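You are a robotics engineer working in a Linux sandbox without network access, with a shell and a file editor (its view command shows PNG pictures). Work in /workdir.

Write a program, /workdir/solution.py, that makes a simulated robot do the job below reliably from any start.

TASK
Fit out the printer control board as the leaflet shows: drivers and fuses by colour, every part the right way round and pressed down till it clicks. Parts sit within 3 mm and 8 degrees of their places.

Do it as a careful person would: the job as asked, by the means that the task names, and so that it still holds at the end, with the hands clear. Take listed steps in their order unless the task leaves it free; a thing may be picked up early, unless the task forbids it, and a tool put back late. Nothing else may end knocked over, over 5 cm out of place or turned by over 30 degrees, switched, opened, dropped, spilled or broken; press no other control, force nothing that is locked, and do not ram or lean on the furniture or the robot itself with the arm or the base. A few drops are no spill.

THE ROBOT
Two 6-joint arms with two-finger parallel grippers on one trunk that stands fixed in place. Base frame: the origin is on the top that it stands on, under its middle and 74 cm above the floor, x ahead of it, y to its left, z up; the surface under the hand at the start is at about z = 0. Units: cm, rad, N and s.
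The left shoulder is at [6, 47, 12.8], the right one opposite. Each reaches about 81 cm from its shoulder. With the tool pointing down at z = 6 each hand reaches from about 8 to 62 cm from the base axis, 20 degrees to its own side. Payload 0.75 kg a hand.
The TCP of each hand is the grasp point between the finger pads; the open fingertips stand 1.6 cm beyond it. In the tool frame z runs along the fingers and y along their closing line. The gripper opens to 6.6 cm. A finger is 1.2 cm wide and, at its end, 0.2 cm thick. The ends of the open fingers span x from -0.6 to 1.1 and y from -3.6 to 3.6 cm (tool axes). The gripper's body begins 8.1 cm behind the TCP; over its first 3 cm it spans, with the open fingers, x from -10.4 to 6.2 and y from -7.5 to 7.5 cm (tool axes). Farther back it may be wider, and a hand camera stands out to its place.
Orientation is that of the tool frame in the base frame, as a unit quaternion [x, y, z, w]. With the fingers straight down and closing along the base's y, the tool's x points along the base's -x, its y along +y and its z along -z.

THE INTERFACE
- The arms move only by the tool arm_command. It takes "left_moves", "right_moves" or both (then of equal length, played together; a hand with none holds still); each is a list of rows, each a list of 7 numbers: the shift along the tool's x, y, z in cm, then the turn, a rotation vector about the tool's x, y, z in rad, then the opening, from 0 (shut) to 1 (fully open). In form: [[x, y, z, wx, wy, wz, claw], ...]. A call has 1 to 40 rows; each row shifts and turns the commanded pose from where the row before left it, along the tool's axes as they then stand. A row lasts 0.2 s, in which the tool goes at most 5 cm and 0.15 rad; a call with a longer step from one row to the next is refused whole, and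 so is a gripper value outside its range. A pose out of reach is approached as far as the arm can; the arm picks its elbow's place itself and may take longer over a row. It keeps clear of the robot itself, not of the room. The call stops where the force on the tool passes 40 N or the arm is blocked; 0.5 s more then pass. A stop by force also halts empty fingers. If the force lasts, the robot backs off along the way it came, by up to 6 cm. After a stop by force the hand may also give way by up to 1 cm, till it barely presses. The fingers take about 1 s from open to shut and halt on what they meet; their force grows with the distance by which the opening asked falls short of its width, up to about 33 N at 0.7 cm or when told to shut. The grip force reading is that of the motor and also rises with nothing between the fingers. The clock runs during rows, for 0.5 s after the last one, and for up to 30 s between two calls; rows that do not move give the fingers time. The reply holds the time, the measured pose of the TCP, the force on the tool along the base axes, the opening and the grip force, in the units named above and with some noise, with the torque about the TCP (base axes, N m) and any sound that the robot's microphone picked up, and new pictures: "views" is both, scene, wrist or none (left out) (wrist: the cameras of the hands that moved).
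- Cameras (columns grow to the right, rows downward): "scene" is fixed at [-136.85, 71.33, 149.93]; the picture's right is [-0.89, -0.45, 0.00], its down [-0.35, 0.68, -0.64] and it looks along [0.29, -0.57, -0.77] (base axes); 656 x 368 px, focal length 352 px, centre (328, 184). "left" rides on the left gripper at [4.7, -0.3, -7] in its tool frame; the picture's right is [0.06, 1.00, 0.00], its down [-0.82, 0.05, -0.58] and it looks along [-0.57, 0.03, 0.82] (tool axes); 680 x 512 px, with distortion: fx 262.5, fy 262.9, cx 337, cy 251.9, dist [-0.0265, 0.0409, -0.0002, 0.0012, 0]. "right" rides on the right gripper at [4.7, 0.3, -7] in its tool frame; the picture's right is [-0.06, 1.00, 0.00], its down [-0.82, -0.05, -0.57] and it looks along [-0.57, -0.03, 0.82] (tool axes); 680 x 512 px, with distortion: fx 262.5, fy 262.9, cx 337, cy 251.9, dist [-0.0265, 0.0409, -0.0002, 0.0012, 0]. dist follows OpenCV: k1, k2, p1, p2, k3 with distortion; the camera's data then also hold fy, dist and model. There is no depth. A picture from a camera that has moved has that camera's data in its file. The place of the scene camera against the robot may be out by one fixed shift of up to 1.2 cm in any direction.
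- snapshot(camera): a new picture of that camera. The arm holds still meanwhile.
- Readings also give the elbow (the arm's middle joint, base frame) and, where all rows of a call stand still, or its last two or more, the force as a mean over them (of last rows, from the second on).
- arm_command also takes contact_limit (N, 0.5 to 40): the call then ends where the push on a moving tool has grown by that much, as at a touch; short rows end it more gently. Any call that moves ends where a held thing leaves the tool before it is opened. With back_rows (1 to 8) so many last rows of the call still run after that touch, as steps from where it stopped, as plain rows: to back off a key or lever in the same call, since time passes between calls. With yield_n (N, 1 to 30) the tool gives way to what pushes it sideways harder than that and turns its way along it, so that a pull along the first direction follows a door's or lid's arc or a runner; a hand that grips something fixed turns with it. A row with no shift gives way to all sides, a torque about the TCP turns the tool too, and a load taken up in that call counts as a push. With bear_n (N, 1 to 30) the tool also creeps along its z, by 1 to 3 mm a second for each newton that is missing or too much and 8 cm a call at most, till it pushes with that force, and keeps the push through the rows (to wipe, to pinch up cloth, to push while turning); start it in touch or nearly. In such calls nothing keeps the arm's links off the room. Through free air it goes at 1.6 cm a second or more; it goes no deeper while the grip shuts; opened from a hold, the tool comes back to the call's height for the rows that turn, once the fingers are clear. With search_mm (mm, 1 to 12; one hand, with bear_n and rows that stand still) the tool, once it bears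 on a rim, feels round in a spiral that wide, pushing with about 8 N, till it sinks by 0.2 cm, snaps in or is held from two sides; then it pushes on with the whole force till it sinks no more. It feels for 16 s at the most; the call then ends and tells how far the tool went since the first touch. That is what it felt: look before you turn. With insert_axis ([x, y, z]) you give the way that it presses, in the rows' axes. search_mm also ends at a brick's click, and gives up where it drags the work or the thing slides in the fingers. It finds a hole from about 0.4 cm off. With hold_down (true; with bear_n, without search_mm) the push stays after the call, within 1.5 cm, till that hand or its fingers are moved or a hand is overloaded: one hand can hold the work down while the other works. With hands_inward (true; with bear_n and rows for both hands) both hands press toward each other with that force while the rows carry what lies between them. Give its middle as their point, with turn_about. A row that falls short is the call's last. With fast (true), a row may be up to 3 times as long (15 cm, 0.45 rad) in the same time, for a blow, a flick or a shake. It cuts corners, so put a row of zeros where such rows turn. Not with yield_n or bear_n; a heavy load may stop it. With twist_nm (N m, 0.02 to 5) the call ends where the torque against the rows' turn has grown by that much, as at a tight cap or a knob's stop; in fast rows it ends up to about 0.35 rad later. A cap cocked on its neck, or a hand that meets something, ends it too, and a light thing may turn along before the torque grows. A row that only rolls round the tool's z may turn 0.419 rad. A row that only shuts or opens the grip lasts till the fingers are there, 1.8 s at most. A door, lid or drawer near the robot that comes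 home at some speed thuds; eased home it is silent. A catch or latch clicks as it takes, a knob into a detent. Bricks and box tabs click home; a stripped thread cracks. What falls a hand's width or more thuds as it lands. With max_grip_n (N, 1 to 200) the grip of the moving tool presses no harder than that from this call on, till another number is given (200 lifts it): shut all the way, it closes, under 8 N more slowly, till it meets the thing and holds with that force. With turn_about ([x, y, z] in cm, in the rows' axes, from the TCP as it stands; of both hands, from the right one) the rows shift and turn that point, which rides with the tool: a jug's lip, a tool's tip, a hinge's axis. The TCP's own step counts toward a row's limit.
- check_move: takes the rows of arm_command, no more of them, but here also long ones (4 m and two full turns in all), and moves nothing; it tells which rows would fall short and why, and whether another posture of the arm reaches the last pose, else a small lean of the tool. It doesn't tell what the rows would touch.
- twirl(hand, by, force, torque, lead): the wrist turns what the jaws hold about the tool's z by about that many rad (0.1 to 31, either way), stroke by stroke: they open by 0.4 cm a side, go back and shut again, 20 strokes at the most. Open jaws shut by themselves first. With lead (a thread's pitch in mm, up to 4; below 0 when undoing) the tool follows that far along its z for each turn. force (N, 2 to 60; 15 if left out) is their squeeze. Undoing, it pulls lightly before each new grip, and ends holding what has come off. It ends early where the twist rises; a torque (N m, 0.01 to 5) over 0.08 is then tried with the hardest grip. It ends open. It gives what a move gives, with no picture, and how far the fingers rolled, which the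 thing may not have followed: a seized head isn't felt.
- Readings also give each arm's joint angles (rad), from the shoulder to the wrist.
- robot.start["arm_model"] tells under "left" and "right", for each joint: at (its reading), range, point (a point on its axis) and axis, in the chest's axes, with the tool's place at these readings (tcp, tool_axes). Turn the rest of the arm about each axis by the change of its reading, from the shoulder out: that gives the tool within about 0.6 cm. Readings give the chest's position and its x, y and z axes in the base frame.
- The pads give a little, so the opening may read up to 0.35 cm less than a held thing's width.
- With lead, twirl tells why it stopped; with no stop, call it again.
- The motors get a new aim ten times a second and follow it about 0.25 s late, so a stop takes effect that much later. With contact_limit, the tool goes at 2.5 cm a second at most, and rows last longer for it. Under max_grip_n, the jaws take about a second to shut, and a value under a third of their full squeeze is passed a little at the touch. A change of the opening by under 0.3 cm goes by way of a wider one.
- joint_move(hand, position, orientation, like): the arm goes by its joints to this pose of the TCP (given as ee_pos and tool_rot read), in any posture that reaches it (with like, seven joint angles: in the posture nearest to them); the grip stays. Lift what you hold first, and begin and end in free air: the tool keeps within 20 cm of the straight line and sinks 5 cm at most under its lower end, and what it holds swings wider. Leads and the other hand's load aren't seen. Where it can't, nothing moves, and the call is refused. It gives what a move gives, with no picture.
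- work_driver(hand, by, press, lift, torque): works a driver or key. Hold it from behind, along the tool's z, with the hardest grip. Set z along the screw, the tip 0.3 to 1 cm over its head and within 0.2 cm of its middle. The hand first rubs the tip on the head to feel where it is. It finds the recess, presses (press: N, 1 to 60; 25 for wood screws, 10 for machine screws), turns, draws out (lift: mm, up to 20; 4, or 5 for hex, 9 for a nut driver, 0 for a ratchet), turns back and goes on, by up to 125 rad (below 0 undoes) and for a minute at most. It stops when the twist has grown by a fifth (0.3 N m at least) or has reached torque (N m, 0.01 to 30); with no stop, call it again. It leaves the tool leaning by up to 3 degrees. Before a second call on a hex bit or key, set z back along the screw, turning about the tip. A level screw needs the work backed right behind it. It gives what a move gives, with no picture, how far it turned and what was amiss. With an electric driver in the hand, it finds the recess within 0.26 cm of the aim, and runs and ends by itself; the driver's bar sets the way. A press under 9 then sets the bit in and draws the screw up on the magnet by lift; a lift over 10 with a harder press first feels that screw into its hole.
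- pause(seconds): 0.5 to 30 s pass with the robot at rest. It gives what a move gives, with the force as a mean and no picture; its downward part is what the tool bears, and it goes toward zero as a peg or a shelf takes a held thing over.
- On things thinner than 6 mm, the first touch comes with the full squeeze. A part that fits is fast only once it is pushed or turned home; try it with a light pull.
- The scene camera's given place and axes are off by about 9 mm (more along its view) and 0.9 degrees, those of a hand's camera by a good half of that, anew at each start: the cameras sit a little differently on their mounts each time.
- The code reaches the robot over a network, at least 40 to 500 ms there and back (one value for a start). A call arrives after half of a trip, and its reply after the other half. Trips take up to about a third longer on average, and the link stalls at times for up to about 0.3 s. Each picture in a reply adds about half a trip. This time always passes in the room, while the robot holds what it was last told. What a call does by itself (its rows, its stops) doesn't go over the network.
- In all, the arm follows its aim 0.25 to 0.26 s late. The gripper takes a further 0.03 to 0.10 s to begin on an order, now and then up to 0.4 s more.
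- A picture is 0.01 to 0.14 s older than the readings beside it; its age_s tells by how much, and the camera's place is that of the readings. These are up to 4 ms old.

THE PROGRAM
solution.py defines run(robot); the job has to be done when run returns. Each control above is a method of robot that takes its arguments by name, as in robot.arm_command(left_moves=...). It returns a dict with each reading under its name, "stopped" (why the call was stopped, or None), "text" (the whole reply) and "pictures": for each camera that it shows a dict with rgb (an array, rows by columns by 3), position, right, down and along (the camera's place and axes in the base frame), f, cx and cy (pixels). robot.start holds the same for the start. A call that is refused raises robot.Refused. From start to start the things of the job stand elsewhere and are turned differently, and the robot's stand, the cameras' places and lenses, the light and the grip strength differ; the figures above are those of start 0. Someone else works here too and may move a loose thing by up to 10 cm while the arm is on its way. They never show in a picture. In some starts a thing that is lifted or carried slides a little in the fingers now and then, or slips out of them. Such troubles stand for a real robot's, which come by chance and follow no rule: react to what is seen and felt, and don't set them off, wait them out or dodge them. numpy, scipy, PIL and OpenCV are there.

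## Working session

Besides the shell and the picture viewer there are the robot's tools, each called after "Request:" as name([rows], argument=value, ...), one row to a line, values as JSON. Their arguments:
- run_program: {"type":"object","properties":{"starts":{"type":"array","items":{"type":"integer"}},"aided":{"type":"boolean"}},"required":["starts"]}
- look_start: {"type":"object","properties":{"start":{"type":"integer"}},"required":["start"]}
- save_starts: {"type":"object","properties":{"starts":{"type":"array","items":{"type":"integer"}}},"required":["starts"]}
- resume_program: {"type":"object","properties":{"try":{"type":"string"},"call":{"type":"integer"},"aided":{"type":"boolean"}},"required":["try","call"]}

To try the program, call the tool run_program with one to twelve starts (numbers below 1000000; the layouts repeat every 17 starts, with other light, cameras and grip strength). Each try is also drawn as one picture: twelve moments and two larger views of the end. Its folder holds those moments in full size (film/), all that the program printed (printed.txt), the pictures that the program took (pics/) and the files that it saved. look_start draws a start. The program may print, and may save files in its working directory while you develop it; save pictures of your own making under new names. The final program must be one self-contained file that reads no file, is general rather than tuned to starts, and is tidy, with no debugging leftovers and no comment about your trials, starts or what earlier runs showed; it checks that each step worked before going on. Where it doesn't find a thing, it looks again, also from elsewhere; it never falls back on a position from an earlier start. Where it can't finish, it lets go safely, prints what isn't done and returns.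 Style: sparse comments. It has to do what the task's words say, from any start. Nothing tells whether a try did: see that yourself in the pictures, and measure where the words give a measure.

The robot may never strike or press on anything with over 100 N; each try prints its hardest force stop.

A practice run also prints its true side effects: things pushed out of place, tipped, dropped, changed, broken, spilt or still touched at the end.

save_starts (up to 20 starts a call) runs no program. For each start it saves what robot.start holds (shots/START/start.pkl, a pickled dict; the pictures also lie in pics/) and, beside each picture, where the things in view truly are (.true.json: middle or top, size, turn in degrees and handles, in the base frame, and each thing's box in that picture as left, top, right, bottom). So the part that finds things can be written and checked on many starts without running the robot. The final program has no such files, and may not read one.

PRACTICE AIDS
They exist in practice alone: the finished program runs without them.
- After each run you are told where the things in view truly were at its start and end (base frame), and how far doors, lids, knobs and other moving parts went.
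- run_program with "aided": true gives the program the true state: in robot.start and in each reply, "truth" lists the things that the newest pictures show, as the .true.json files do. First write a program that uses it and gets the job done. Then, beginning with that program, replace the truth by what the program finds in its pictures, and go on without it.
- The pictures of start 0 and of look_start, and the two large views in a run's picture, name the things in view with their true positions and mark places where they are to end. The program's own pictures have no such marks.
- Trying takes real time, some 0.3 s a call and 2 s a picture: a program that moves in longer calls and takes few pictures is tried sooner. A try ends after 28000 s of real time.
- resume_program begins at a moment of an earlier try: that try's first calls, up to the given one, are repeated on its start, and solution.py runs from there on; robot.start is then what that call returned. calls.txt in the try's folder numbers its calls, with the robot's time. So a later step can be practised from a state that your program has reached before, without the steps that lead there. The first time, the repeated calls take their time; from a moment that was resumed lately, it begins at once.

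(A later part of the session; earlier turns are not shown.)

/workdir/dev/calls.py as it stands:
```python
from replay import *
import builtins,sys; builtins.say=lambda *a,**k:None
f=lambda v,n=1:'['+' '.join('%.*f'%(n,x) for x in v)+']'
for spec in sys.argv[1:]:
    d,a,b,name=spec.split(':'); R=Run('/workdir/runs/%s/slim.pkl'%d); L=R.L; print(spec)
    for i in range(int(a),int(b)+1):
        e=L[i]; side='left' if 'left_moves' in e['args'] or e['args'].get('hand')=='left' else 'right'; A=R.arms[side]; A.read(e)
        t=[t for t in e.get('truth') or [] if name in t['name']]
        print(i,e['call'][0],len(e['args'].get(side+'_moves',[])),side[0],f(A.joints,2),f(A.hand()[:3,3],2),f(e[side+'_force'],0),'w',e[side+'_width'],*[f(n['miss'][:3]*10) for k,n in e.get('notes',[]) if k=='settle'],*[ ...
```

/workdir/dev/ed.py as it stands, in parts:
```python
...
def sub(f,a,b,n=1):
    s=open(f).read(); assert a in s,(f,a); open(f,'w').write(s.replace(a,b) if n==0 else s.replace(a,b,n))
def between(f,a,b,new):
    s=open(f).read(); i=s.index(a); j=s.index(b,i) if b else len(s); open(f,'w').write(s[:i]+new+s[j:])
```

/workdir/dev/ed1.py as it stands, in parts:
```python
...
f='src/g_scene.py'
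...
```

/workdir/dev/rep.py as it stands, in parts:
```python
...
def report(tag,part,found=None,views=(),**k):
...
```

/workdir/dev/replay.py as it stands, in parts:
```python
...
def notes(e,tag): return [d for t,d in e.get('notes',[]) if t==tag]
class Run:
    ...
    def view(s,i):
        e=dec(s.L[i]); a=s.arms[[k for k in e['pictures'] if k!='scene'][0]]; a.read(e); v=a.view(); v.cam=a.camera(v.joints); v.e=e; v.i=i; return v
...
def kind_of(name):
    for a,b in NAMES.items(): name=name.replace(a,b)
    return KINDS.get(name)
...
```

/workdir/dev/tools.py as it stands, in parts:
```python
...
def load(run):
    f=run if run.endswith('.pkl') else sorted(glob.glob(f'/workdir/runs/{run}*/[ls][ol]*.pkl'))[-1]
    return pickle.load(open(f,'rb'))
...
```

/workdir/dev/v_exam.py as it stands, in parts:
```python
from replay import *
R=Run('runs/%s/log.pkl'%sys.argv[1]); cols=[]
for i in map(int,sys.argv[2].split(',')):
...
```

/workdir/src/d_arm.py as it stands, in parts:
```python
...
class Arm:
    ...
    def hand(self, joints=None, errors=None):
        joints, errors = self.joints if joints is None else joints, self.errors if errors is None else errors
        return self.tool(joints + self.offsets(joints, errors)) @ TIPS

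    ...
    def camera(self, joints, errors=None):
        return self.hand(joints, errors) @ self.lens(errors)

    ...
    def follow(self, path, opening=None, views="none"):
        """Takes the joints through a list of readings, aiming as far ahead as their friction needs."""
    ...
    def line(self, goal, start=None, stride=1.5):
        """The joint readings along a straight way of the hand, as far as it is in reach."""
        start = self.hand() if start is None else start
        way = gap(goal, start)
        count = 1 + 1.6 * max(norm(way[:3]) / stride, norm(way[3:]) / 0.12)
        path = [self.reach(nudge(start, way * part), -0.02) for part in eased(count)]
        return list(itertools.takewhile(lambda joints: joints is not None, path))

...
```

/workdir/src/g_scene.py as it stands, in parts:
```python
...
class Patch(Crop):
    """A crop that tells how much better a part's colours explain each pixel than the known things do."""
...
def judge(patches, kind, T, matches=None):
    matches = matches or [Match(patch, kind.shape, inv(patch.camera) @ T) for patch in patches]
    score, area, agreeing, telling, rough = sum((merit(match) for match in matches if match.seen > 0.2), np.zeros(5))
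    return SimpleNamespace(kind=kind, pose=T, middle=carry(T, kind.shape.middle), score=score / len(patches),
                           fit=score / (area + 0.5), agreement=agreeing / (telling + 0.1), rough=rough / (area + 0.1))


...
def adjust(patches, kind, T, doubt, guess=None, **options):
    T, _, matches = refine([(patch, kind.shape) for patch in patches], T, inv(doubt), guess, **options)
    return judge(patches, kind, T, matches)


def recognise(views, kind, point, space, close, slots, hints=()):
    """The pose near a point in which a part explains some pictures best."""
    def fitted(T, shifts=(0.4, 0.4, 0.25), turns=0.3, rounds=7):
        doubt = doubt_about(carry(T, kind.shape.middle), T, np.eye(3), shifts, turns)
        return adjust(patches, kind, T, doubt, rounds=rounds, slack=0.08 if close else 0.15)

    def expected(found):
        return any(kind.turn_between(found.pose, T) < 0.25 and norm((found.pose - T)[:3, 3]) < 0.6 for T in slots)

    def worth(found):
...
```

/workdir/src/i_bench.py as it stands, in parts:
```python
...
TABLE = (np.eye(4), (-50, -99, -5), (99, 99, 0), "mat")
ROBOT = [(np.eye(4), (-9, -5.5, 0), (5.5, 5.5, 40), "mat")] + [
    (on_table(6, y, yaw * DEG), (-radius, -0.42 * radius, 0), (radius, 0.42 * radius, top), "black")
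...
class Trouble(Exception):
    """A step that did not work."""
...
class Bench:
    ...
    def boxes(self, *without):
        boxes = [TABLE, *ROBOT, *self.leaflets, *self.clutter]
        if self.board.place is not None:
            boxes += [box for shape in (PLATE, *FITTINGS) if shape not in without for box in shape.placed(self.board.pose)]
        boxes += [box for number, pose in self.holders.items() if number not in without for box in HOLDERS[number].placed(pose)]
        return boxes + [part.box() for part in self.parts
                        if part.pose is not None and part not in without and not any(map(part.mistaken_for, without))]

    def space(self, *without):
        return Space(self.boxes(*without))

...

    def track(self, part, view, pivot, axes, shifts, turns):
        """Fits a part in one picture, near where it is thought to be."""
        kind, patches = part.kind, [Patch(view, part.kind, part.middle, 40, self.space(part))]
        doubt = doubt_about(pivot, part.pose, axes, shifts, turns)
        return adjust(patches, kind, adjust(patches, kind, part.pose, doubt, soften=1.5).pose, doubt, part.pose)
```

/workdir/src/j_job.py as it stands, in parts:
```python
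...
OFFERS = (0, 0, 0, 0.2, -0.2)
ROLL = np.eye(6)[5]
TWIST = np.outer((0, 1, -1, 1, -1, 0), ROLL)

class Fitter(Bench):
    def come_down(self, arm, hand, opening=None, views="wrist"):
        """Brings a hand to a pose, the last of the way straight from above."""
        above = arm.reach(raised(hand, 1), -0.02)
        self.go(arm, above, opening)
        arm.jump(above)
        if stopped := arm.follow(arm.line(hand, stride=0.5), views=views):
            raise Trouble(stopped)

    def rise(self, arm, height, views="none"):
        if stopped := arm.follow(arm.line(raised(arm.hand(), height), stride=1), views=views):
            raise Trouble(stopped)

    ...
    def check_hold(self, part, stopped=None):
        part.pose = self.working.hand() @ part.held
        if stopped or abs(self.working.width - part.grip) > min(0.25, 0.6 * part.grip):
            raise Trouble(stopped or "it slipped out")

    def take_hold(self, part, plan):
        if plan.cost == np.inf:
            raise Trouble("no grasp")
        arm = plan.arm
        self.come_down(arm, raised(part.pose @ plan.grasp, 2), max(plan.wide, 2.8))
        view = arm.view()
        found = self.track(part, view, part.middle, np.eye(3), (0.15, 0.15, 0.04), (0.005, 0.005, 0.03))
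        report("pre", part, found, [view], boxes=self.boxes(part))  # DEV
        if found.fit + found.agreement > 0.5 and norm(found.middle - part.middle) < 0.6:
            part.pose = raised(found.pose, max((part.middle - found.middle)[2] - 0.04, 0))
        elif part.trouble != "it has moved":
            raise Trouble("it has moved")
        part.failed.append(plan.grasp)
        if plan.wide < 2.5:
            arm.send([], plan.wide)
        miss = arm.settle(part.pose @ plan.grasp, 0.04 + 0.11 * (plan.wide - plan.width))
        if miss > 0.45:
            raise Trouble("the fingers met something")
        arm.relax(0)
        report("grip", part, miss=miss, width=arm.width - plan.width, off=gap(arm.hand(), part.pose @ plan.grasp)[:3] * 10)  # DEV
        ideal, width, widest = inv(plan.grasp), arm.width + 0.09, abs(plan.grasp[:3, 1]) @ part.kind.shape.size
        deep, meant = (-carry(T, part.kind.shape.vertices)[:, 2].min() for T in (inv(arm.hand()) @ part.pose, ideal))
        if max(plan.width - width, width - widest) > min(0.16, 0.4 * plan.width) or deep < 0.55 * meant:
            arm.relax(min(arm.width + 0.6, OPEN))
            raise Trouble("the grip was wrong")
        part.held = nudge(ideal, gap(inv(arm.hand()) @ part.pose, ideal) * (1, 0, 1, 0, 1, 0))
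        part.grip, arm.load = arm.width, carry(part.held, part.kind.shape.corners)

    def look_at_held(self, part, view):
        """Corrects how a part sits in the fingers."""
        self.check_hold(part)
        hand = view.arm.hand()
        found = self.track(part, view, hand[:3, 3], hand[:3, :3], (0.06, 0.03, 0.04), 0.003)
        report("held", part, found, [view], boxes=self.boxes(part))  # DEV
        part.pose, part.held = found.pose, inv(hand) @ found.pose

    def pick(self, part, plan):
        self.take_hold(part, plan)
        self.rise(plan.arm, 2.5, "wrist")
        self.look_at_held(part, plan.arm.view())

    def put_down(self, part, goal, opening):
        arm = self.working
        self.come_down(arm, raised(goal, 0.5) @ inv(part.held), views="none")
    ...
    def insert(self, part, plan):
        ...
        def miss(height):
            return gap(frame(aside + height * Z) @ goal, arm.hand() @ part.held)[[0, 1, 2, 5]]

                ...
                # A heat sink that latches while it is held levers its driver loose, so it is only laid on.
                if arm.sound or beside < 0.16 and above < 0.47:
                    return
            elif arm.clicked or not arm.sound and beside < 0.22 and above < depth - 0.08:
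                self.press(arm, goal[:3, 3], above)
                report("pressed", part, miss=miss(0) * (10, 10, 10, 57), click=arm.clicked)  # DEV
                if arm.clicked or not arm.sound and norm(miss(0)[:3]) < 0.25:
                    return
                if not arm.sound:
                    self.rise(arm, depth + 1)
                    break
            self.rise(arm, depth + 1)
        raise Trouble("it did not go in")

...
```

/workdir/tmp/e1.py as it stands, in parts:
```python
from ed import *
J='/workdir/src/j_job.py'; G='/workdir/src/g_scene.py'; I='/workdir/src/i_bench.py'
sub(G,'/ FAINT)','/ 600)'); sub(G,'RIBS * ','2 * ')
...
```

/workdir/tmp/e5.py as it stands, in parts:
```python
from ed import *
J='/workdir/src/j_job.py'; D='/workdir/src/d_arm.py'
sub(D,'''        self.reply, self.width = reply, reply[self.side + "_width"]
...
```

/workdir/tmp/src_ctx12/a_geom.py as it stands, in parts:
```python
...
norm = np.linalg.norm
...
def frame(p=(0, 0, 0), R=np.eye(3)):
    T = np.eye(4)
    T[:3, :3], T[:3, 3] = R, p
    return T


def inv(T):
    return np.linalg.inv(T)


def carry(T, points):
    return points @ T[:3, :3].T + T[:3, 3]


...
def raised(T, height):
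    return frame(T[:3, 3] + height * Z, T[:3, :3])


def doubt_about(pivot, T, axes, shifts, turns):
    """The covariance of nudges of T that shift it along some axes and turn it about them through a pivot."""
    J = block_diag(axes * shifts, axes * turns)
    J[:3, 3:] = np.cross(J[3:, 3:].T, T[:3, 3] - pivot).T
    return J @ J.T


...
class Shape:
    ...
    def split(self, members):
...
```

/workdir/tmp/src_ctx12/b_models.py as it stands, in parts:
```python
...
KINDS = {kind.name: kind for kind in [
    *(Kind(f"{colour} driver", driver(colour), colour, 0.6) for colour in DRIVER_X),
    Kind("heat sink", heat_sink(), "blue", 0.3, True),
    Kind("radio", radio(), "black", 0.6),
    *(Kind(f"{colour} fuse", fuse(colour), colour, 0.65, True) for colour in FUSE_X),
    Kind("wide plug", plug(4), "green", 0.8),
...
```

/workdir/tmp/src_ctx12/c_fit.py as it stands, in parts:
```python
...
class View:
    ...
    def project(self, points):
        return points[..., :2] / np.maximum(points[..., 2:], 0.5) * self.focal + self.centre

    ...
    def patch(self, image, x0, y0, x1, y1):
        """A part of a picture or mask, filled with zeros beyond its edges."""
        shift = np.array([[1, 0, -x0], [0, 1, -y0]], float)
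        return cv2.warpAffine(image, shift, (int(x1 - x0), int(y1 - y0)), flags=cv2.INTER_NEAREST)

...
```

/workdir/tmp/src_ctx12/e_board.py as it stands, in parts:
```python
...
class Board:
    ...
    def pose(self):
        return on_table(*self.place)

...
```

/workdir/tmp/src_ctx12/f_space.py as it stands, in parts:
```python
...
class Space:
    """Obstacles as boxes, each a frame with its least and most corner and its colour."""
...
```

View /workdir/tmp/v.png

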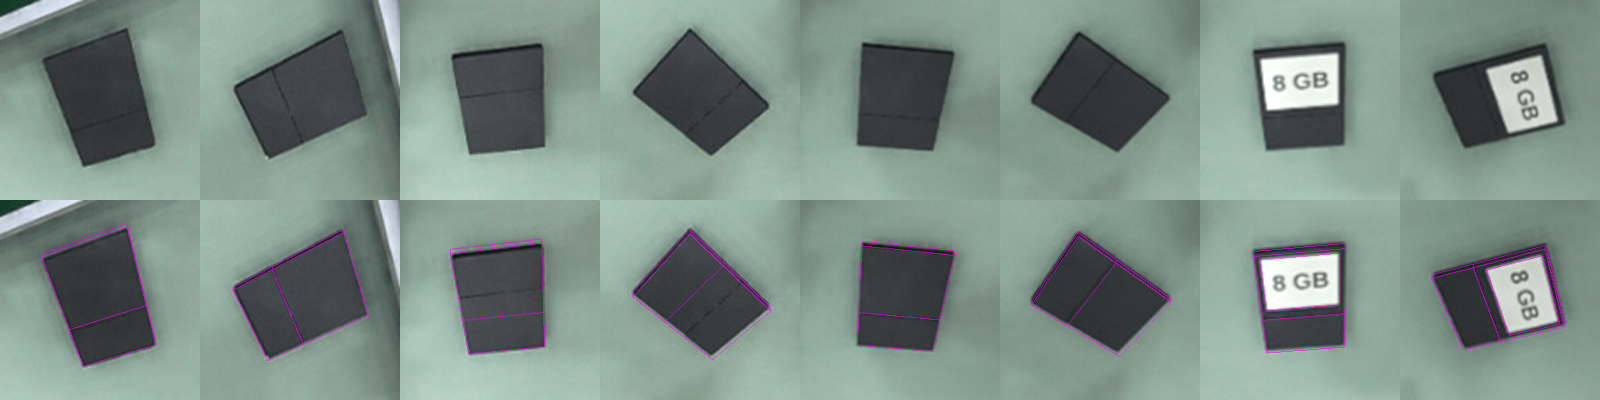

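```bash
cd /workdir; cat > dev/t_card2.py <<'E'
from replay import *
from g_scene import *
cv2.setNumThreads(1)
np.set_printoptions(precision=2,suppress=True,linewidth=220)
for a in sys.argv[1:]:
    r,i=a.split(':'); i=int(i); R=Run(glob.glob('/workdir/runs/%s/slim.pkl'%r)[0]); d=notes(R.L[i],'held')[-1]
    kind=KINDS['card']; v=R.view(d['views'][0]); hand=v.arm.hand(v.joints); f=d['found']; out=[]
    for s in (-0.6,-0.4,-0.2,0,0.2,0.4,0.6):
        T=f@frame(s*X); P=[Patch(v,kind,carry(T,kind.shape.middle),40,Space(d['boxes']))]
        doubt=doubt_about(hand[:3,3],T,T[:3,:3],(0.25,0.03,0.04),0.003)
        g=adjust(P,kind,adjust(P,kind,T,doubt,soften=1.5).pose,doubt,T)
        out.append((inv(f)@g.pose)[0,3])
    print(a,np.array(out))
E
./py dev/t_card2.py 037_start67:447 037_start72:402 038_start77:432 038_start80:519 037_start63:528 037_start65:532 038_start76:554; grep -c "slipped" runs/03[678]*/printed.txt | grep -v ":0"; ls runs/038_start76; grep -n "red fuse" runs/038_start76/out.txt | cut -c1-170 | head -20
```

```text
037_start67:447 [-0.11 -0.    0.    0.    0.01  0.01  0.01]
037_start72:402 [-0.14 -0.12 -0.13 -0.13 -0.13 -0.13 -0.13]
038_start77:432 [-0.65 -0.04 -0.04 -0.04 -0.04 -0.04 -0.04]
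038_start80:519 [-0.78 -0.78 -0.78  0.05  0.13  0.15  0.15]
037_start63:528 [-0.67 -0.66 -0.23 -0.13 -0.12 -0.12 -0.12]
037_start65:532 [-0.53 -0.54 -0.54 -0.25 -0.26 -0.27 -0.25]
038_start76:554 [-0.71 -0.7  -0.71 -0.17 -0.16 -0.18 -0.18]
runs/038_start73/printed.txt:1
calls.txt
film
film.png
jpg
log.pkl
out.txt
pics
printed.txt
slim.pkl
solution.py
2:23 stock purple driver [39.1 24.8 0.5]; red driver [43.1 6.8 0.4]; yellow driver [40.6 13.0 0.4]; pink driver [27.9 8.6 0.2]; heat sink [33.4 -2.8 0.7]; heat sink [12.5
206:317 exam red fuse fit -1.86 a 0.01 d [2.3 25.9 39.1] 89 lead 0.25 B -1.73 at [7.9 -5.6 4.1] t124 err [31.5 -65.2 38.0] T90 y-150
207:320 exam red fuse fit -1.67 a 0.00 d [11.9 19.2 24.1] 115 lead 0.43 B -1.45 at [44.2 8.8 3.2] t149 err [395.0 78.6 29.4] T90 y-6
209:322 exam red fuse fit -1.90 a 0.00 d [20.9 -5.9 27.9] 136 lead 0.14 B -1.83 at [30.0 8.0 3.0] t86 err [253.3 70.8 27.1] T90 y72
210:329 exam red fuse fit 0.90 a 0.57 d [-0.5 0.2 1.2] 114 lead 0.18 B 1.56 at [20.7 -12.0 1.6] t91 err [160.0 -128.8 13.5] T90 y79
212:330 exam red fuse fit 0.66 a 0.45 d [5.0 -1.7 -1.3] 178 lead 0.06 B 1.14 at [21.2 -12.2 1.5] t90 err [165.0 -130.5 12.2] T90 y77
213:332 exam red fuse fit 0.37 a 0.65 d [-3.2 0.9 2.1] 116 lead 0.17 B 1.10 at [27.4 0.6 1.7] t103 err [227.3 -3.1 14.4] T90 y35
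214:334 exam red fuse fit 0.00 a 0.00 d [-1.0 2.6 -3.5] 132 lead 0.00 B 0.00 at [27.9 -6.0 1.2] t125 err [232.0 -68.9 8.8] T90 y38
215:356 TROUBLE red fuse not found
216:359 exam red fuse fit 0.61 a 0.15 d [4.0 -4.1 0.2] 107 lead 0.21 B 0.87 at [21.2 -12.4 1.5] t73 err [164.5 -133.1 12.5] T90 y98
217:361 exam red fuse fit 0.50 a 0.75 d [-7.2 5.1 -3.7] 106 lead 0.10 B 1.30 at [28.0 -6.5 1.2] t85 err [233.3 -73.9 8.6] T90 y-105
219:362 exam red fuse fit 0.62 a 0.75 d [-1.8 0.1 0.1] 15 lead 0.15 B 1.44 at [27.8 -6.5 1.2] t99 err [231.4 -73.8 8.7] T90 y-105
221:363 exam red fuse fit 0.40 a 0.70 d [6.5 0.5 -0.8] 178 lead 0.08 B 1.14 at [28.5 -6.4 1.1] t79 err [237.9 -73.3 8.0] T90 y73
223:385 TROUBLE red fuse not found
224:388 exam red fuse fit 0.30 a 0.69 d [-10.8 2.6 -1.2] 126 lead 0.01 B 1.00 at [27.7 -6.7 1.4] t119 err [229.7 -76.4 11.1] T90 y82
225:390 exam red fuse fit 0.25 a 0.00 d [-17.5 1.5 -4.1] 140 lead 0.25 B 0.38 at [19.0 -11.8 1.1] t140 err [143.0 -127.5 8.2] T90 y-17
226:412 TROUBLE red fuse not found
348:567 exam red fuse fit 0.36 a 0.60 d [-9.0 4.5 -2.7] 130 lead 0.13 B 1.02 at [27.9 -6.5 1.3] t128
349:569 exam red fuse fit 0.00 a 0.00 d [-13.0 5.0 -7.2] 137 lead 0.24 B 0.12 at [19.4 -11.8 0.8] t135
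350:591 TROUBLE red fuse not found
```

```bash
cd /workdir; cat > dev/v_pt.py <<'E'
from replay import *
from g_scene import *
R=Run('runs/%s/log.pkl'%sys.argv[1]); p=np.array(eval(sys.argv[2]),float); ims=[]
a,b=map(int,sys.argv[3].split(':'))
for i in range(a,b):
    if not R.L[i]['pictures']: continue
    v=R.view(i); q=v.project(carry(inv(v.camera),p))
    if 0<q[0]<680 and 0<q[1]<512:
        im=np.clip(v.rgb,0,255).astype(np.uint8).copy(); cv2.circle(im,tuple(q.astype(int).tolist()),22,(255,0,255),1); cv2.putText(im,str(i),(5,25),0,.8,(255,255,0),2); ims.append(cv2.resize(im,None,fx=.75,fy=.75,interpolation=cv2.INTER_AREA)); print(i,q.round(),v.camera[:3,3].round())
ims=ims[:6]; ims+=[0*ims[0]]*(-len(ims)%3)
cv2.imwrite('tmp/v.png',np.vstack([np.hstack(ims[k:k+3]) for k in range(0,len(ims),3)])[...,::-1])
E
./py dev/v_pt.py 038_start76 "(4.7,0.9,0.2)" 335:357; ./py dev/calls.py 038_start76:306:314:"red fuse"
```

```text
336 [ 73. 316.] [37. 31. 23.]
337 [ 35. 252.] [37. 21. 24.]
339 [200. 158.] [17.  9. 24.]
340 [223. 253.] [17. 20. 24.]
341 [224. 303.] [18. 29. 24.]
344 [232. 291.] [27.  6. 17.]
346 [529. 403.] [ 38. -46.  24.]
347 [559. 365.] [ 38. -35.  24.]
348 [599. 312.] [ 38. -24.  24.]
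349 [660. 236.] [ 38. -13.  24.]
350 [459. 225.] [ 17. -13.  24.]
351 [415. 297.] [ 15. -24.  24.]
352 [419. 346.] [ 17. -33.  24.]
353 [454. 394.] [ 25. -45.  24.]
354 [579. 198.] [ 25. -16.  16.]
356 [347. 307.] [ 28. -13.  17.]
038_start76:306:314:red fuse
306 a 7 r [1.08 0.16 2.23 1.43 0.38 -1.70] [20.61 -4.72 3.72] [-1 1 5] w 1.78 ([4.7, 0.9, 0.3], 90, 12.0)  
307 a 7 r [1.08 0.17 2.23 1.45 0.38 -1.72] [20.64 -4.75 3.47] [-0 -0 4] w 1.78 ([4.7, 0.9, 0.3], 90, 12.0)  
308 a 7 r [1.08 0.17 2.23 1.46 0.38 -1.72] [20.65 -4.74 3.37] [-1 -3 3] w 1.78 ([4.7, 0.9, 0.3], 90, 12.0)  
309 a 7 r [1.08 0.17 2.23 1.47 0.38 -1.74] [20.60 -4.70 3.36] [-1 -1 3] w 1.78 ([4.7, 0.9, 0.3], 90, 12.0)  
310 a 8 r [1.08 0.19 2.23 1.52 0.38 -1.80] [20.64 -4.57 2.82] [-4 -9 9] w 1.78 ([4.7, 0.9, 0.3], 90, 12.0)  
311 a 4 r [1.08 0.19 2.23 1.53 0.37 -1.80] [20.64 -4.61 2.70] [2 3 9] w 1.78 ([4.7, 0.9, 0.3], 90, 12.0)  
312 a 4 r [1.09 0.19 2.23 1.53 0.37 -1.81] [20.60 -4.65 2.45] [1 5 12] w 1.78 ([4.7, 0.9, 0.3], 90, 12.0)  snap
313 a 2 r [1.09 0.19 2.23 1.53 0.36 -1.80] [20.60 -4.65 2.45] [2 0 0] w 1.78 ([4.7, 0.9, 0.3], 90, 12.0)  
314 a 1 r [1.09 0.19 2.23 1.54 0.36 -1.82] [20.67 -4.59 2.46] [1 3 3] w 3.02 ([4.7, 0.9, 0.3], 90, 12.0)  
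```

View /workdir/tmp/v.png

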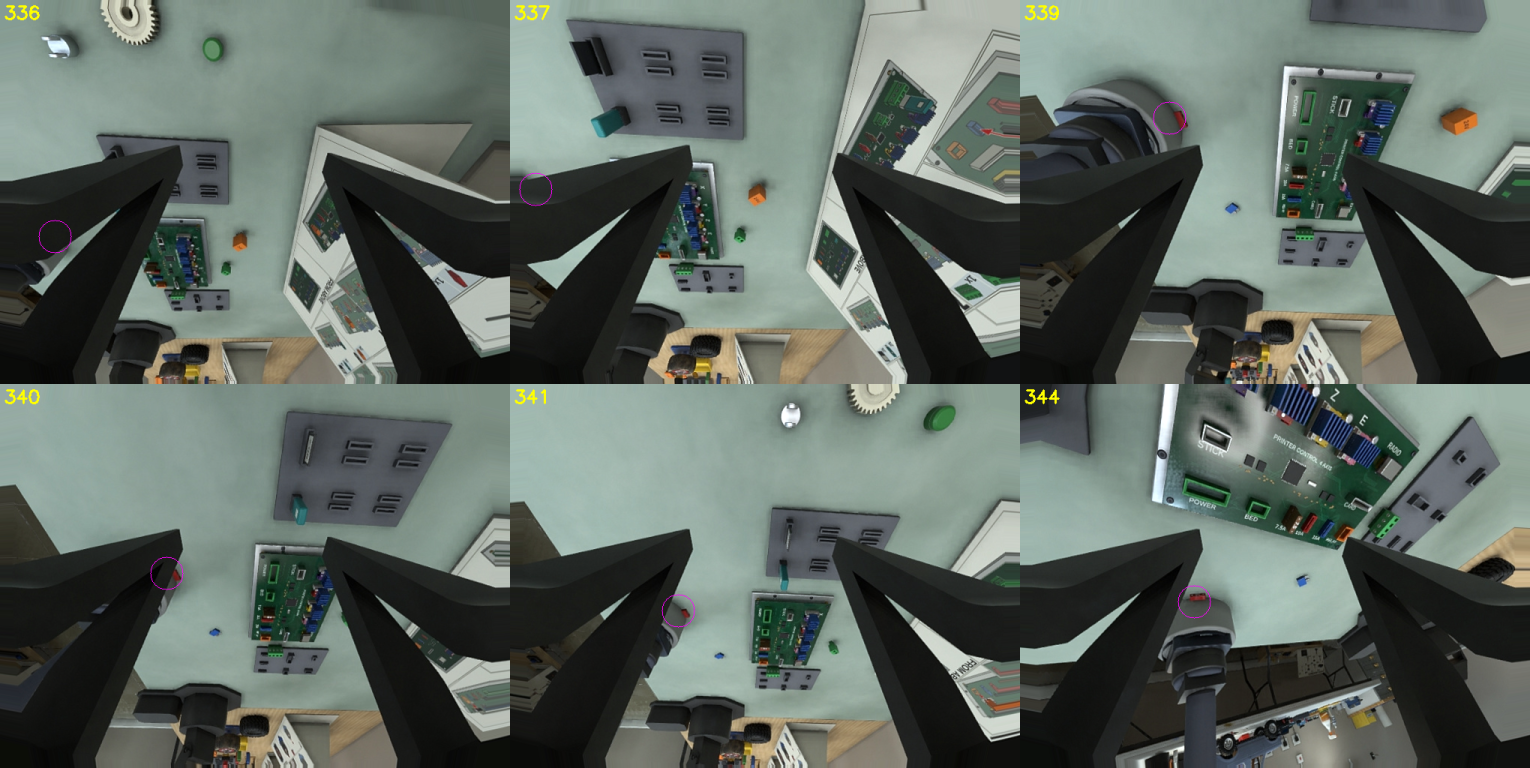

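```bash
cd /workdir; cat > dev/t_moved.py <<'E'
from replay import *
for r in sorted(glob.glob('/workdir/runs/0[23]*/slim.pkl')):
    try: L=load(r)
    except Exception: continue
    last={}; out=[]
    for i,e in enumerate(L):
        for t in e.get('truth') or []:
            if t['name']=='heat sink': continue
            c=np.array(t['centre']); k=t['name']
            if k in last and kind_of(k) and norm((c-last[k][1])[:2])>2.5 and abs(c[2]-last[k][1][2])<0.3 and c[2]<2.3 and i-last[k][0]<4: out.append('%d %s %s->%s'%(i,k[:12],last[k][1][:2].round(),c[:2].round()))
            last[k]=(i,c)
    if out: print(r.split('/')[-2],int(r.split('start')[1].split('/')[0].split('_')[0])%17,out[:3])
E
./py dev/t_moved.py 2>&1 | cut -c1-170 | tail -40
```

```text
021_start34 0 ['25 purple motor [31. 22.]->[28. 22.]']
023_start22 5 ['191 relay [22. -6.]->[17. -5.]']
024_start22 5 ['208 relay [22. -6.]->[17. -5.]']
024_start25 8 ['31 red motor dr [42.  7.]->[36.  8.]']
026_start39 5 ['192 relay [22. -6.]->[17. -4.]', '586 red fuse [ 12. -18.]->[  6. -21.]']
026_start43 9 ['25 purple motor [28. 16.]->[32. 16.]']
030_start47 13 ['25 purple motor [32. 21.]->[28. 26.]']
032_start53 2 ['25 purple motor [24. 26.]->[32. 26.]']
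033_start54 3 ['268 purple motor [27. -1.]->[30. -2.]']
033_start56 5 ['174 relay [22. -6.]->[16. -4.]']
033_start57 6 ['49 red motor dr [40. -9.]->[ 46. -11.]']
033_start60 9 ['550 relay [ 39. -35.]->[ 40. -43.]']
037_start68 0 ['57 purple motor [31. 22.]->[25. 28.]']
037_start71 3 ['25 purple motor [26. 20.]->[18. 21.]']
038_start73 5 ['224 relay [22. -6.]->[17. -5.]']
038_start76 8 ['186 red fuse [ 7. -8.]->[5. 1.]']
038_start78 10 ['278 red fuse [  7. -22.]->[ 14. -24.]']
038_start81 13 ['44 pink motor d [32. 13.]->[33.  3.]']
```

```bash
cd /workdir; cat > dev/v_post.py <<'E'
from replay import *
from g_scene import *
R=Run('runs/038_start76/log.pkl'); ims=[]
for i in (339,344,350,356,354,343):
    v=R.view(i); P=lambda p:v.project(carry(inv(v.camera),np.array(p,float)))
    c=P((2,0,3)).astype(int); r=110; s=2.3
    im=cv2.resize(np.clip(v.patch(v.rgb,*c-r,*c+r)*1.3,0,255).astype(np.uint8),None,fx=s,fy=s,interpolation=cv2.INTER_CUBIC)
    a=np.linspace(0,6.283,60)
    for rad,z,col in ((4.2,0,(255,0,255)),(4.2,2,(255,255,0)),(3,5,(0,255,255)),(1.2,10,(0,255,0))):
        q=((P(np.c_[0.8+rad*np.cos(a),-0.2+rad*np.sin(a),z+0*a])-c+r)*s).astype(np.int32); cv2.polylines(im,[q],True,col,1)
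    ims.append(im)
cv2.imwrite('tmp/v.png',np.vstack([np.hstack(ims[k:k+3]) for k in range(0,len(ims),3)])[...,::-1])
E
./py dev/v_post.py; cat src/f_space.py
```

```text
from e_board import *

# ---------------------------------------------------------------- free space and ways through it

# Balls (x, y, z, radius) that cover the gripper's rail, camera, bracket and wrist.
BODY = np.array([(x, y, -9.2, 0.8) for x in (-2.1, 1.4) for y in np.linspace(-7.3, 7.3, 9)]
                + [(x, y, z, 0.8) for x, z in ((3.5, -9), (5, -8.5), (5.7, -9.6)) for y in (-0.9, 0.9)]
                + [(x, y, z, 1.2) for x, z in ((-5, -10.3), (-7.3, -10.5), (-9.4, -11), (-10.7, -13), (-11, -15.5))
                   for y in (-2.6, 0, 2.6)]
                + [(0, y, -11.5, 2.2) for y in (-6, 6)] + [(0, 0, z, 5.2) for z in (-15, -19, -23)])


@functools.lru_cache
def hand_balls(width):
    rings = np.vstack([finger(width, side, (0, 0.4, 0.9, 1.5, 2.2, 3, 4, 5.2, 6.8)) for side in (-1, 1)])
    points = np.linspace(rings[:, :2], rings[:, 2:], 4).reshape(-1, 3)
    return np.vstack([np.c_[points, -0.05 * points[:, 2]], BODY])


def hand_boxes(hand, width):
    return [(hand, ball[:3] - 0.9 * ball[3] - 0.8, ball[:3] + 0.9 * ball[3] + 0.8, "black") for ball in hand_balls(width)]


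class Space:
    """Obstacles as boxes, each a frame with its least and most corner and its colour."""

    def __init__(self, boxes):
        frames, lo, hi, self.colours = map(np.array, zip(*boxes))
        self.axes, self.halves = frames[:, :3, :3], (hi - lo) / 2
        self.middles = frames[:, :3, 3] + np.einsum("kij,kj->ki", self.axes, (lo + hi) / 2)

    def cast(self, origin, rays):
        """For each ray, the colour that it meets first and after how many of its lengths."""
        ahead, spokes = rays.mean(0) / norm(rays.mean(0)), self.middles - origin
        spread = np.arccos(np.min(rays @ ahead / norm(rays, axis=1)) - 1e-9)
        aside = norm(np.cross(spokes, ahead), axis=1) * np.cos(spread) - spokes @ ahead * np.sin(spread)
        near = aside < norm(self.halves, axis=1)
        start, way = -spokes[near, None] @ self.axes[near], rays @ self.axes[near] + 1e-9
        middle, half = -start / way, abs(self.halves[near, None] / way)
        enter, leave = np.maximum.reduce((middle - half).T).T, np.minimum.reduce((middle + half).T).T
        lengths = np.where((0 < enter) & (enter < leave), enter, np.inf)
        return self.colours[near][lengths.argmin(0)], lengths.min(0)

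    def distances(self, points, which=slice(None)):
        beyond = abs((points - self.middles[which, None]) @ self.axes[which]) - self.halves[which, None]
        return norm(np.maximum(beyond, 0), axis=2) + np.minimum(beyond.max(2), 0)

    def room(self, T, balls, enough=3.0):
        """How far balls that ride with a frame stay from the nearest obstacle."""
        points = carry(T, balls[:, :3])
        extent = (abs(self.axes) @ self.halves[..., None])[..., 0] + enough
        near = (abs(points - self.middles[:, None]) < extent[:, None] + balls[:, 3:]).all(2)
        boxes, used = near.any(1), near.any(0)
        return (self.distances(points[used], boxes) - balls[used, 3]).min(initial=enough)


def lifted(arm, joints, height, righting):
    """Joint readings that bring a hand up to a height, upright by a share, and in as far as it must come."""
    hand = arm.hand(joints)
    inward = (np.array([24, 22 * arm.sign, 0]) - hand[:3, 3]) * (1, 1, 0)
    for pull in 0.35 * righting + np.arange(0, 0.6, 0.03):
        shift = pull * inward + max(height - hand[2, 3], 0) * Z
        found = arm.reach(nudge(hand, np.r_[shift, righting * np.cross(Z, hand[:3, 2])]))
        if found is not None and abs(found - joints).max() < 2:
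            return found
    return joints - 0.02 * max(height - hand[2, 3], 0) * np.eye(6)[1]


def route(arm, goal, space, opening):
    """The lowest way to the goal that keeps the hand and its load well clear."""
    balls = np.vstack([hand_balls(arm.width), hand_balls(opening), np.c_[arm.load, np.zeros(len(arm.load))]])
    ends = [arm.hand(joints) for joints in (arm.joints, goal)]
    rooms, tips = np.array([space.room(end, balls) for end in ends]), np.array(ends)[:, :3, 3]
    best = (-np.inf, [])
    for height, righting in ((0, 0), (5, 0), (8, 0), (11, 0), (10, 0.4), (14, 0.7), (19, 1)):
        path = arm.sweep([arm.joints, *(lifted(arm, joints, height, righting) for joints in (arm.joints, goal)), goal])
        hands = [arm.hand(q) for a, b in zip([arm.joints] + path, path) for q in ((a + b) / 2, b)]
        spare = min(space.room(hand, balls) - min(2, *(rooms - 0.3 + 0.2 * norm(tips - hand[:3, 3], axis=1)))
                    for hand in hands)
        best = max(best, (spare, path), key=lambda option: option[0])
        if spare >= 0:
            break
    return best[1]
```

View /workdir/tmp/v.png

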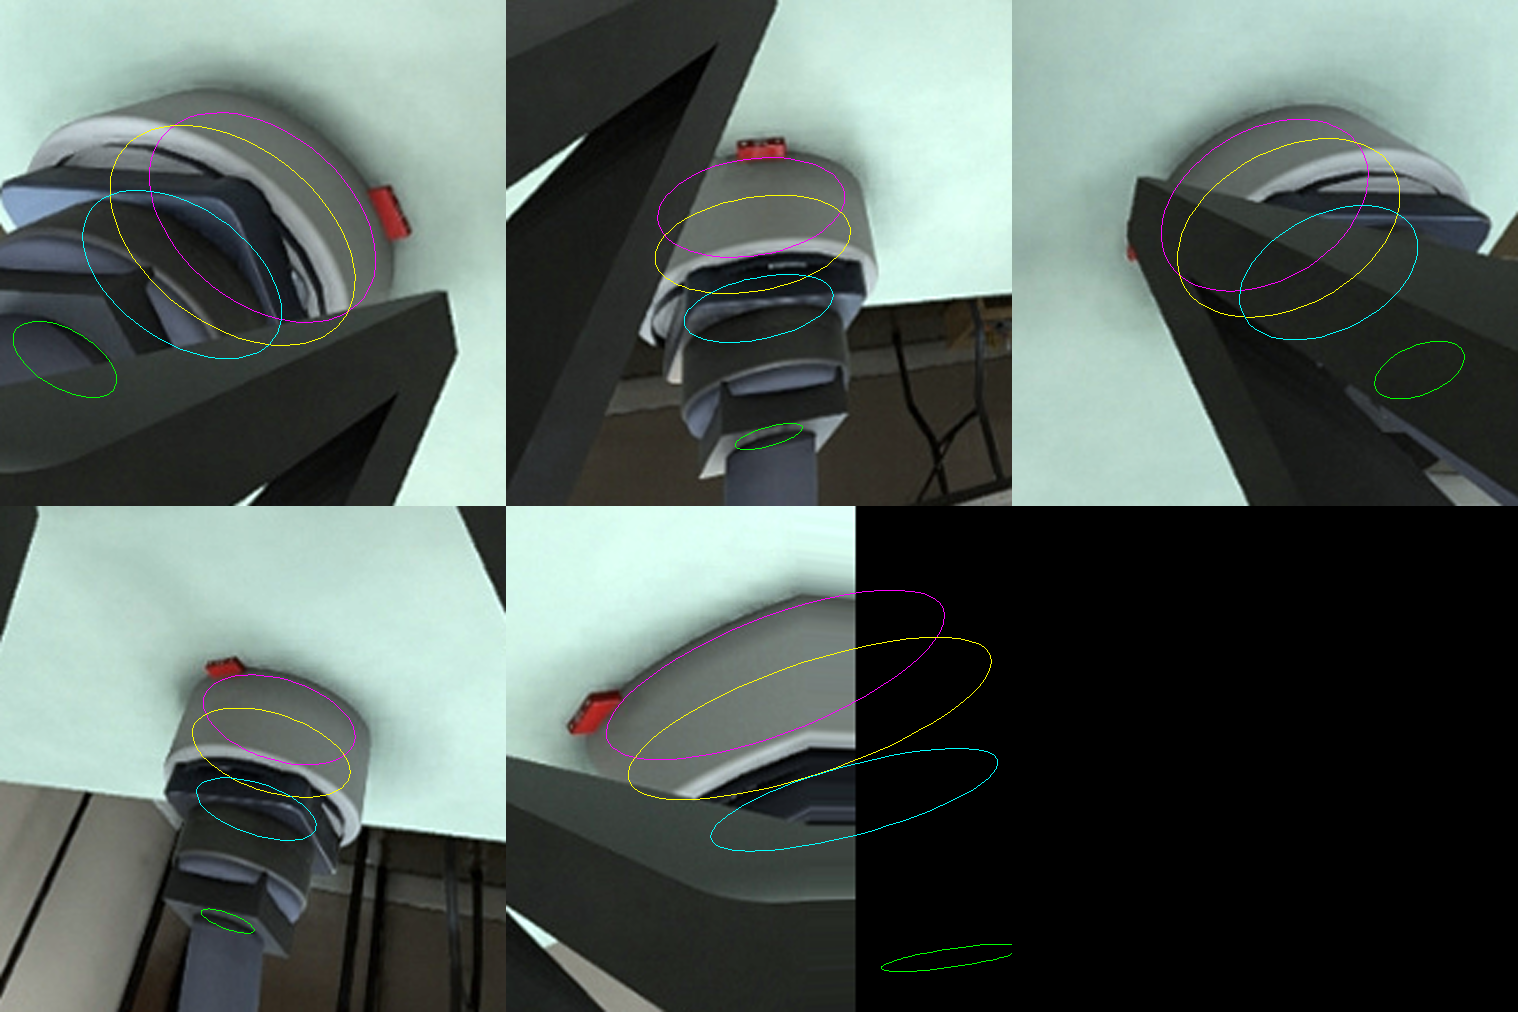

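```bash
cd /workdir; rm -rf tmp/src_ctx13; cp -r src tmp/src_ctx13; cat > tmp/e.py <<'E'
from ed import *
J='/workdir/src/j_job.py'; I='/workdir/src/i_bench.py'
sub(I,"(-9, -5.5, 0), (5.5, 5.5, 40)","(-9, -5.5, 0), (4.6, 5.5, 40)")
sub(I,'''    def track(self, part, view, pivot, axes, shifts, turns):
        """Fits a part in one picture, near where it is thought to be."""
        kind, patches = part.kind, [Patch(view, part.kind, part.middle, 40, self.space(part))]
        doubt = doubt_about(pivot, part.pose, axes, shifts, turns)
        return adjust(patches, kind, adjust(patches, kind, part.pose, doubt, soften=1.5).pose, doubt, part.pose)''',
'''    def track(self, part, view, pivot, axes, shifts, turns, starts=(0,)):
        """Fits a part in one picture, near where it is thought to be, from the best of some starts along the first axis."""
        kind, patches = part.kind, [Patch(view, part.kind, part.middle, 40, self.space(part))]
        doubt = doubt_about(pivot, part.pose, axes, shifts, turns)
        start = max((frame(shift * axes[:, 0]) @ part.pose for shift in starts), key=lambda T: judge(patches, kind, T).score)
        return adjust(patches, kind, adjust(patches, kind, start, doubt, soften=1.5).pose, doubt, part.pose)''')
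sub(J,'''ROLL = np.eye(6)[5]
''','''# A part that is held by so thin a side shows only its edge, and that cannot be told from a slot behind it.
THIN = 0.3
ROLL = np.eye(6)[5]
''')
sub(J,'''    def take_hold(self, part, plan):
        if plan.cost == np.inf:
            raise Trouble("no grasp")
        arm = plan.arm
        self.come_down(arm, raised(part.pose @ plan.grasp, 2), max(plan.wide, 2.8))
        view = arm.view()
        found''','''    def look_before_gripping(self, part, view):
        found''')
sub(J,'''            raise Trouble("it has moved")
        part.failed.append''','''            raise Trouble("it has moved")

    def take_hold(self, part, plan):
        if plan.cost == np.inf:
            raise Trouble("no grasp")
        arm = plan.arm
        self.come_down(arm, raised(part.pose @ plan.grasp, 2), max(plan.wide, 2.8))
        self.look_before_gripping(part, arm.view(), plan.width < THIN)
        part.failed.append''')
between(J,'    def look_before_gripping','    def take_hold','''    def look_before_gripping(self, part, view, edge_on):
        found = self.track(part, view, part.middle, np.eye(3), (0.15, 0.15, 0.04), (0.005, 0.005, 0.03))
        report("pre", part, found, [view], boxes=self.boxes(part))  # DEV
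        if found.fit * (not edge_on) + found.agreement < 0.5 or norm(found.middle - part.middle) > 0.6:
            if part.trouble != "it has moved":
                raise Trouble("it has moved")
        elif not edge_on:
            part.pose = raised(found.pose, max((part.middle - found.middle)[2] - 0.04, 0))

''')
sub(J,"or deep < 0.55 * meant:","or deep < min(0.55 * meant, meant - 0.25):")
between(J,'    def look_at_held','    def pick','''    def look_at_held(self, part, view):
        """Corrects how a part sits in the fingers."""
        self.check_hold(part)
        arm, hand = view.arm, view.arm.hand()
        if part.grip > THIN:
            found = self.track(part, view, hand[:3, 3], hand[:3, :3], (0.06, 0.03, 0.04), 0.003)
        else:
            self.check_hold(part, arm.follow(arm.line(frame(1.2 * part.pose[:3, 1]) @ hand), views="wrist"))
            view, starts = arm.view(), np.arange(-0.5, 0.51, 0.1)
            found = self.track(part, view, hand[:3, 3], part.pose[:3, :3], (0.2, 0.03, 0.03), 0.003, starts)
        report("held", part, found, [view], boxes=self.boxes(part))  # DEV
        part.held = inv(arm.hand()) @ found.pose
        self.check_hold(part, part.grip <= THIN and arm.follow(arm.line(hand)))

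''')
sub(J,'''                if not arm.sound:
                    self.rise(arm, depth + 1)
                    break''','''                if not arm.sound and (part.grip > THIN or norm(miss(0)[:2]) > 0.25):
                    self.rise(arm, depth + 1)
                    break''')
E
./py tmp/e.py; grep -h " grip " runs/03[78]*/out.txt | grep fuse | head -0; grep -h " plan " runs/03[78]*/out.txt | grep -E "fuse" | awk '{print $(NF-1)}' | sort | uniq -c; grep -h " grip " runs/03[78]*/out.txt | grep -E "fuse" | awk '{print $8}' | sort -n | uniq -c | tr '\n' ';'
```

```text
      1 0.48
     65 1.88
      1 -0.14;      5 -0.13;      5 -0.12;     14 -0.11;     19 -0.10;     21 -0.09;     13 -0.08;     11 -0.07;      5 -0.06;      1 -0.05;      5 wrong;      1 0.49;      1 0.88;
```

```bash
cd /workdir; sed -i 's/^THIN = 0.3/THIN = 0.25/' src/j_job.py; sed -i "s/^WANT=.*/WANT=['card','stick']/" dev/rep.py; ./py dev/build.py dev/hooks.py dev/rep.py; ./py -c "import solution"
```

```text
(no output)
```

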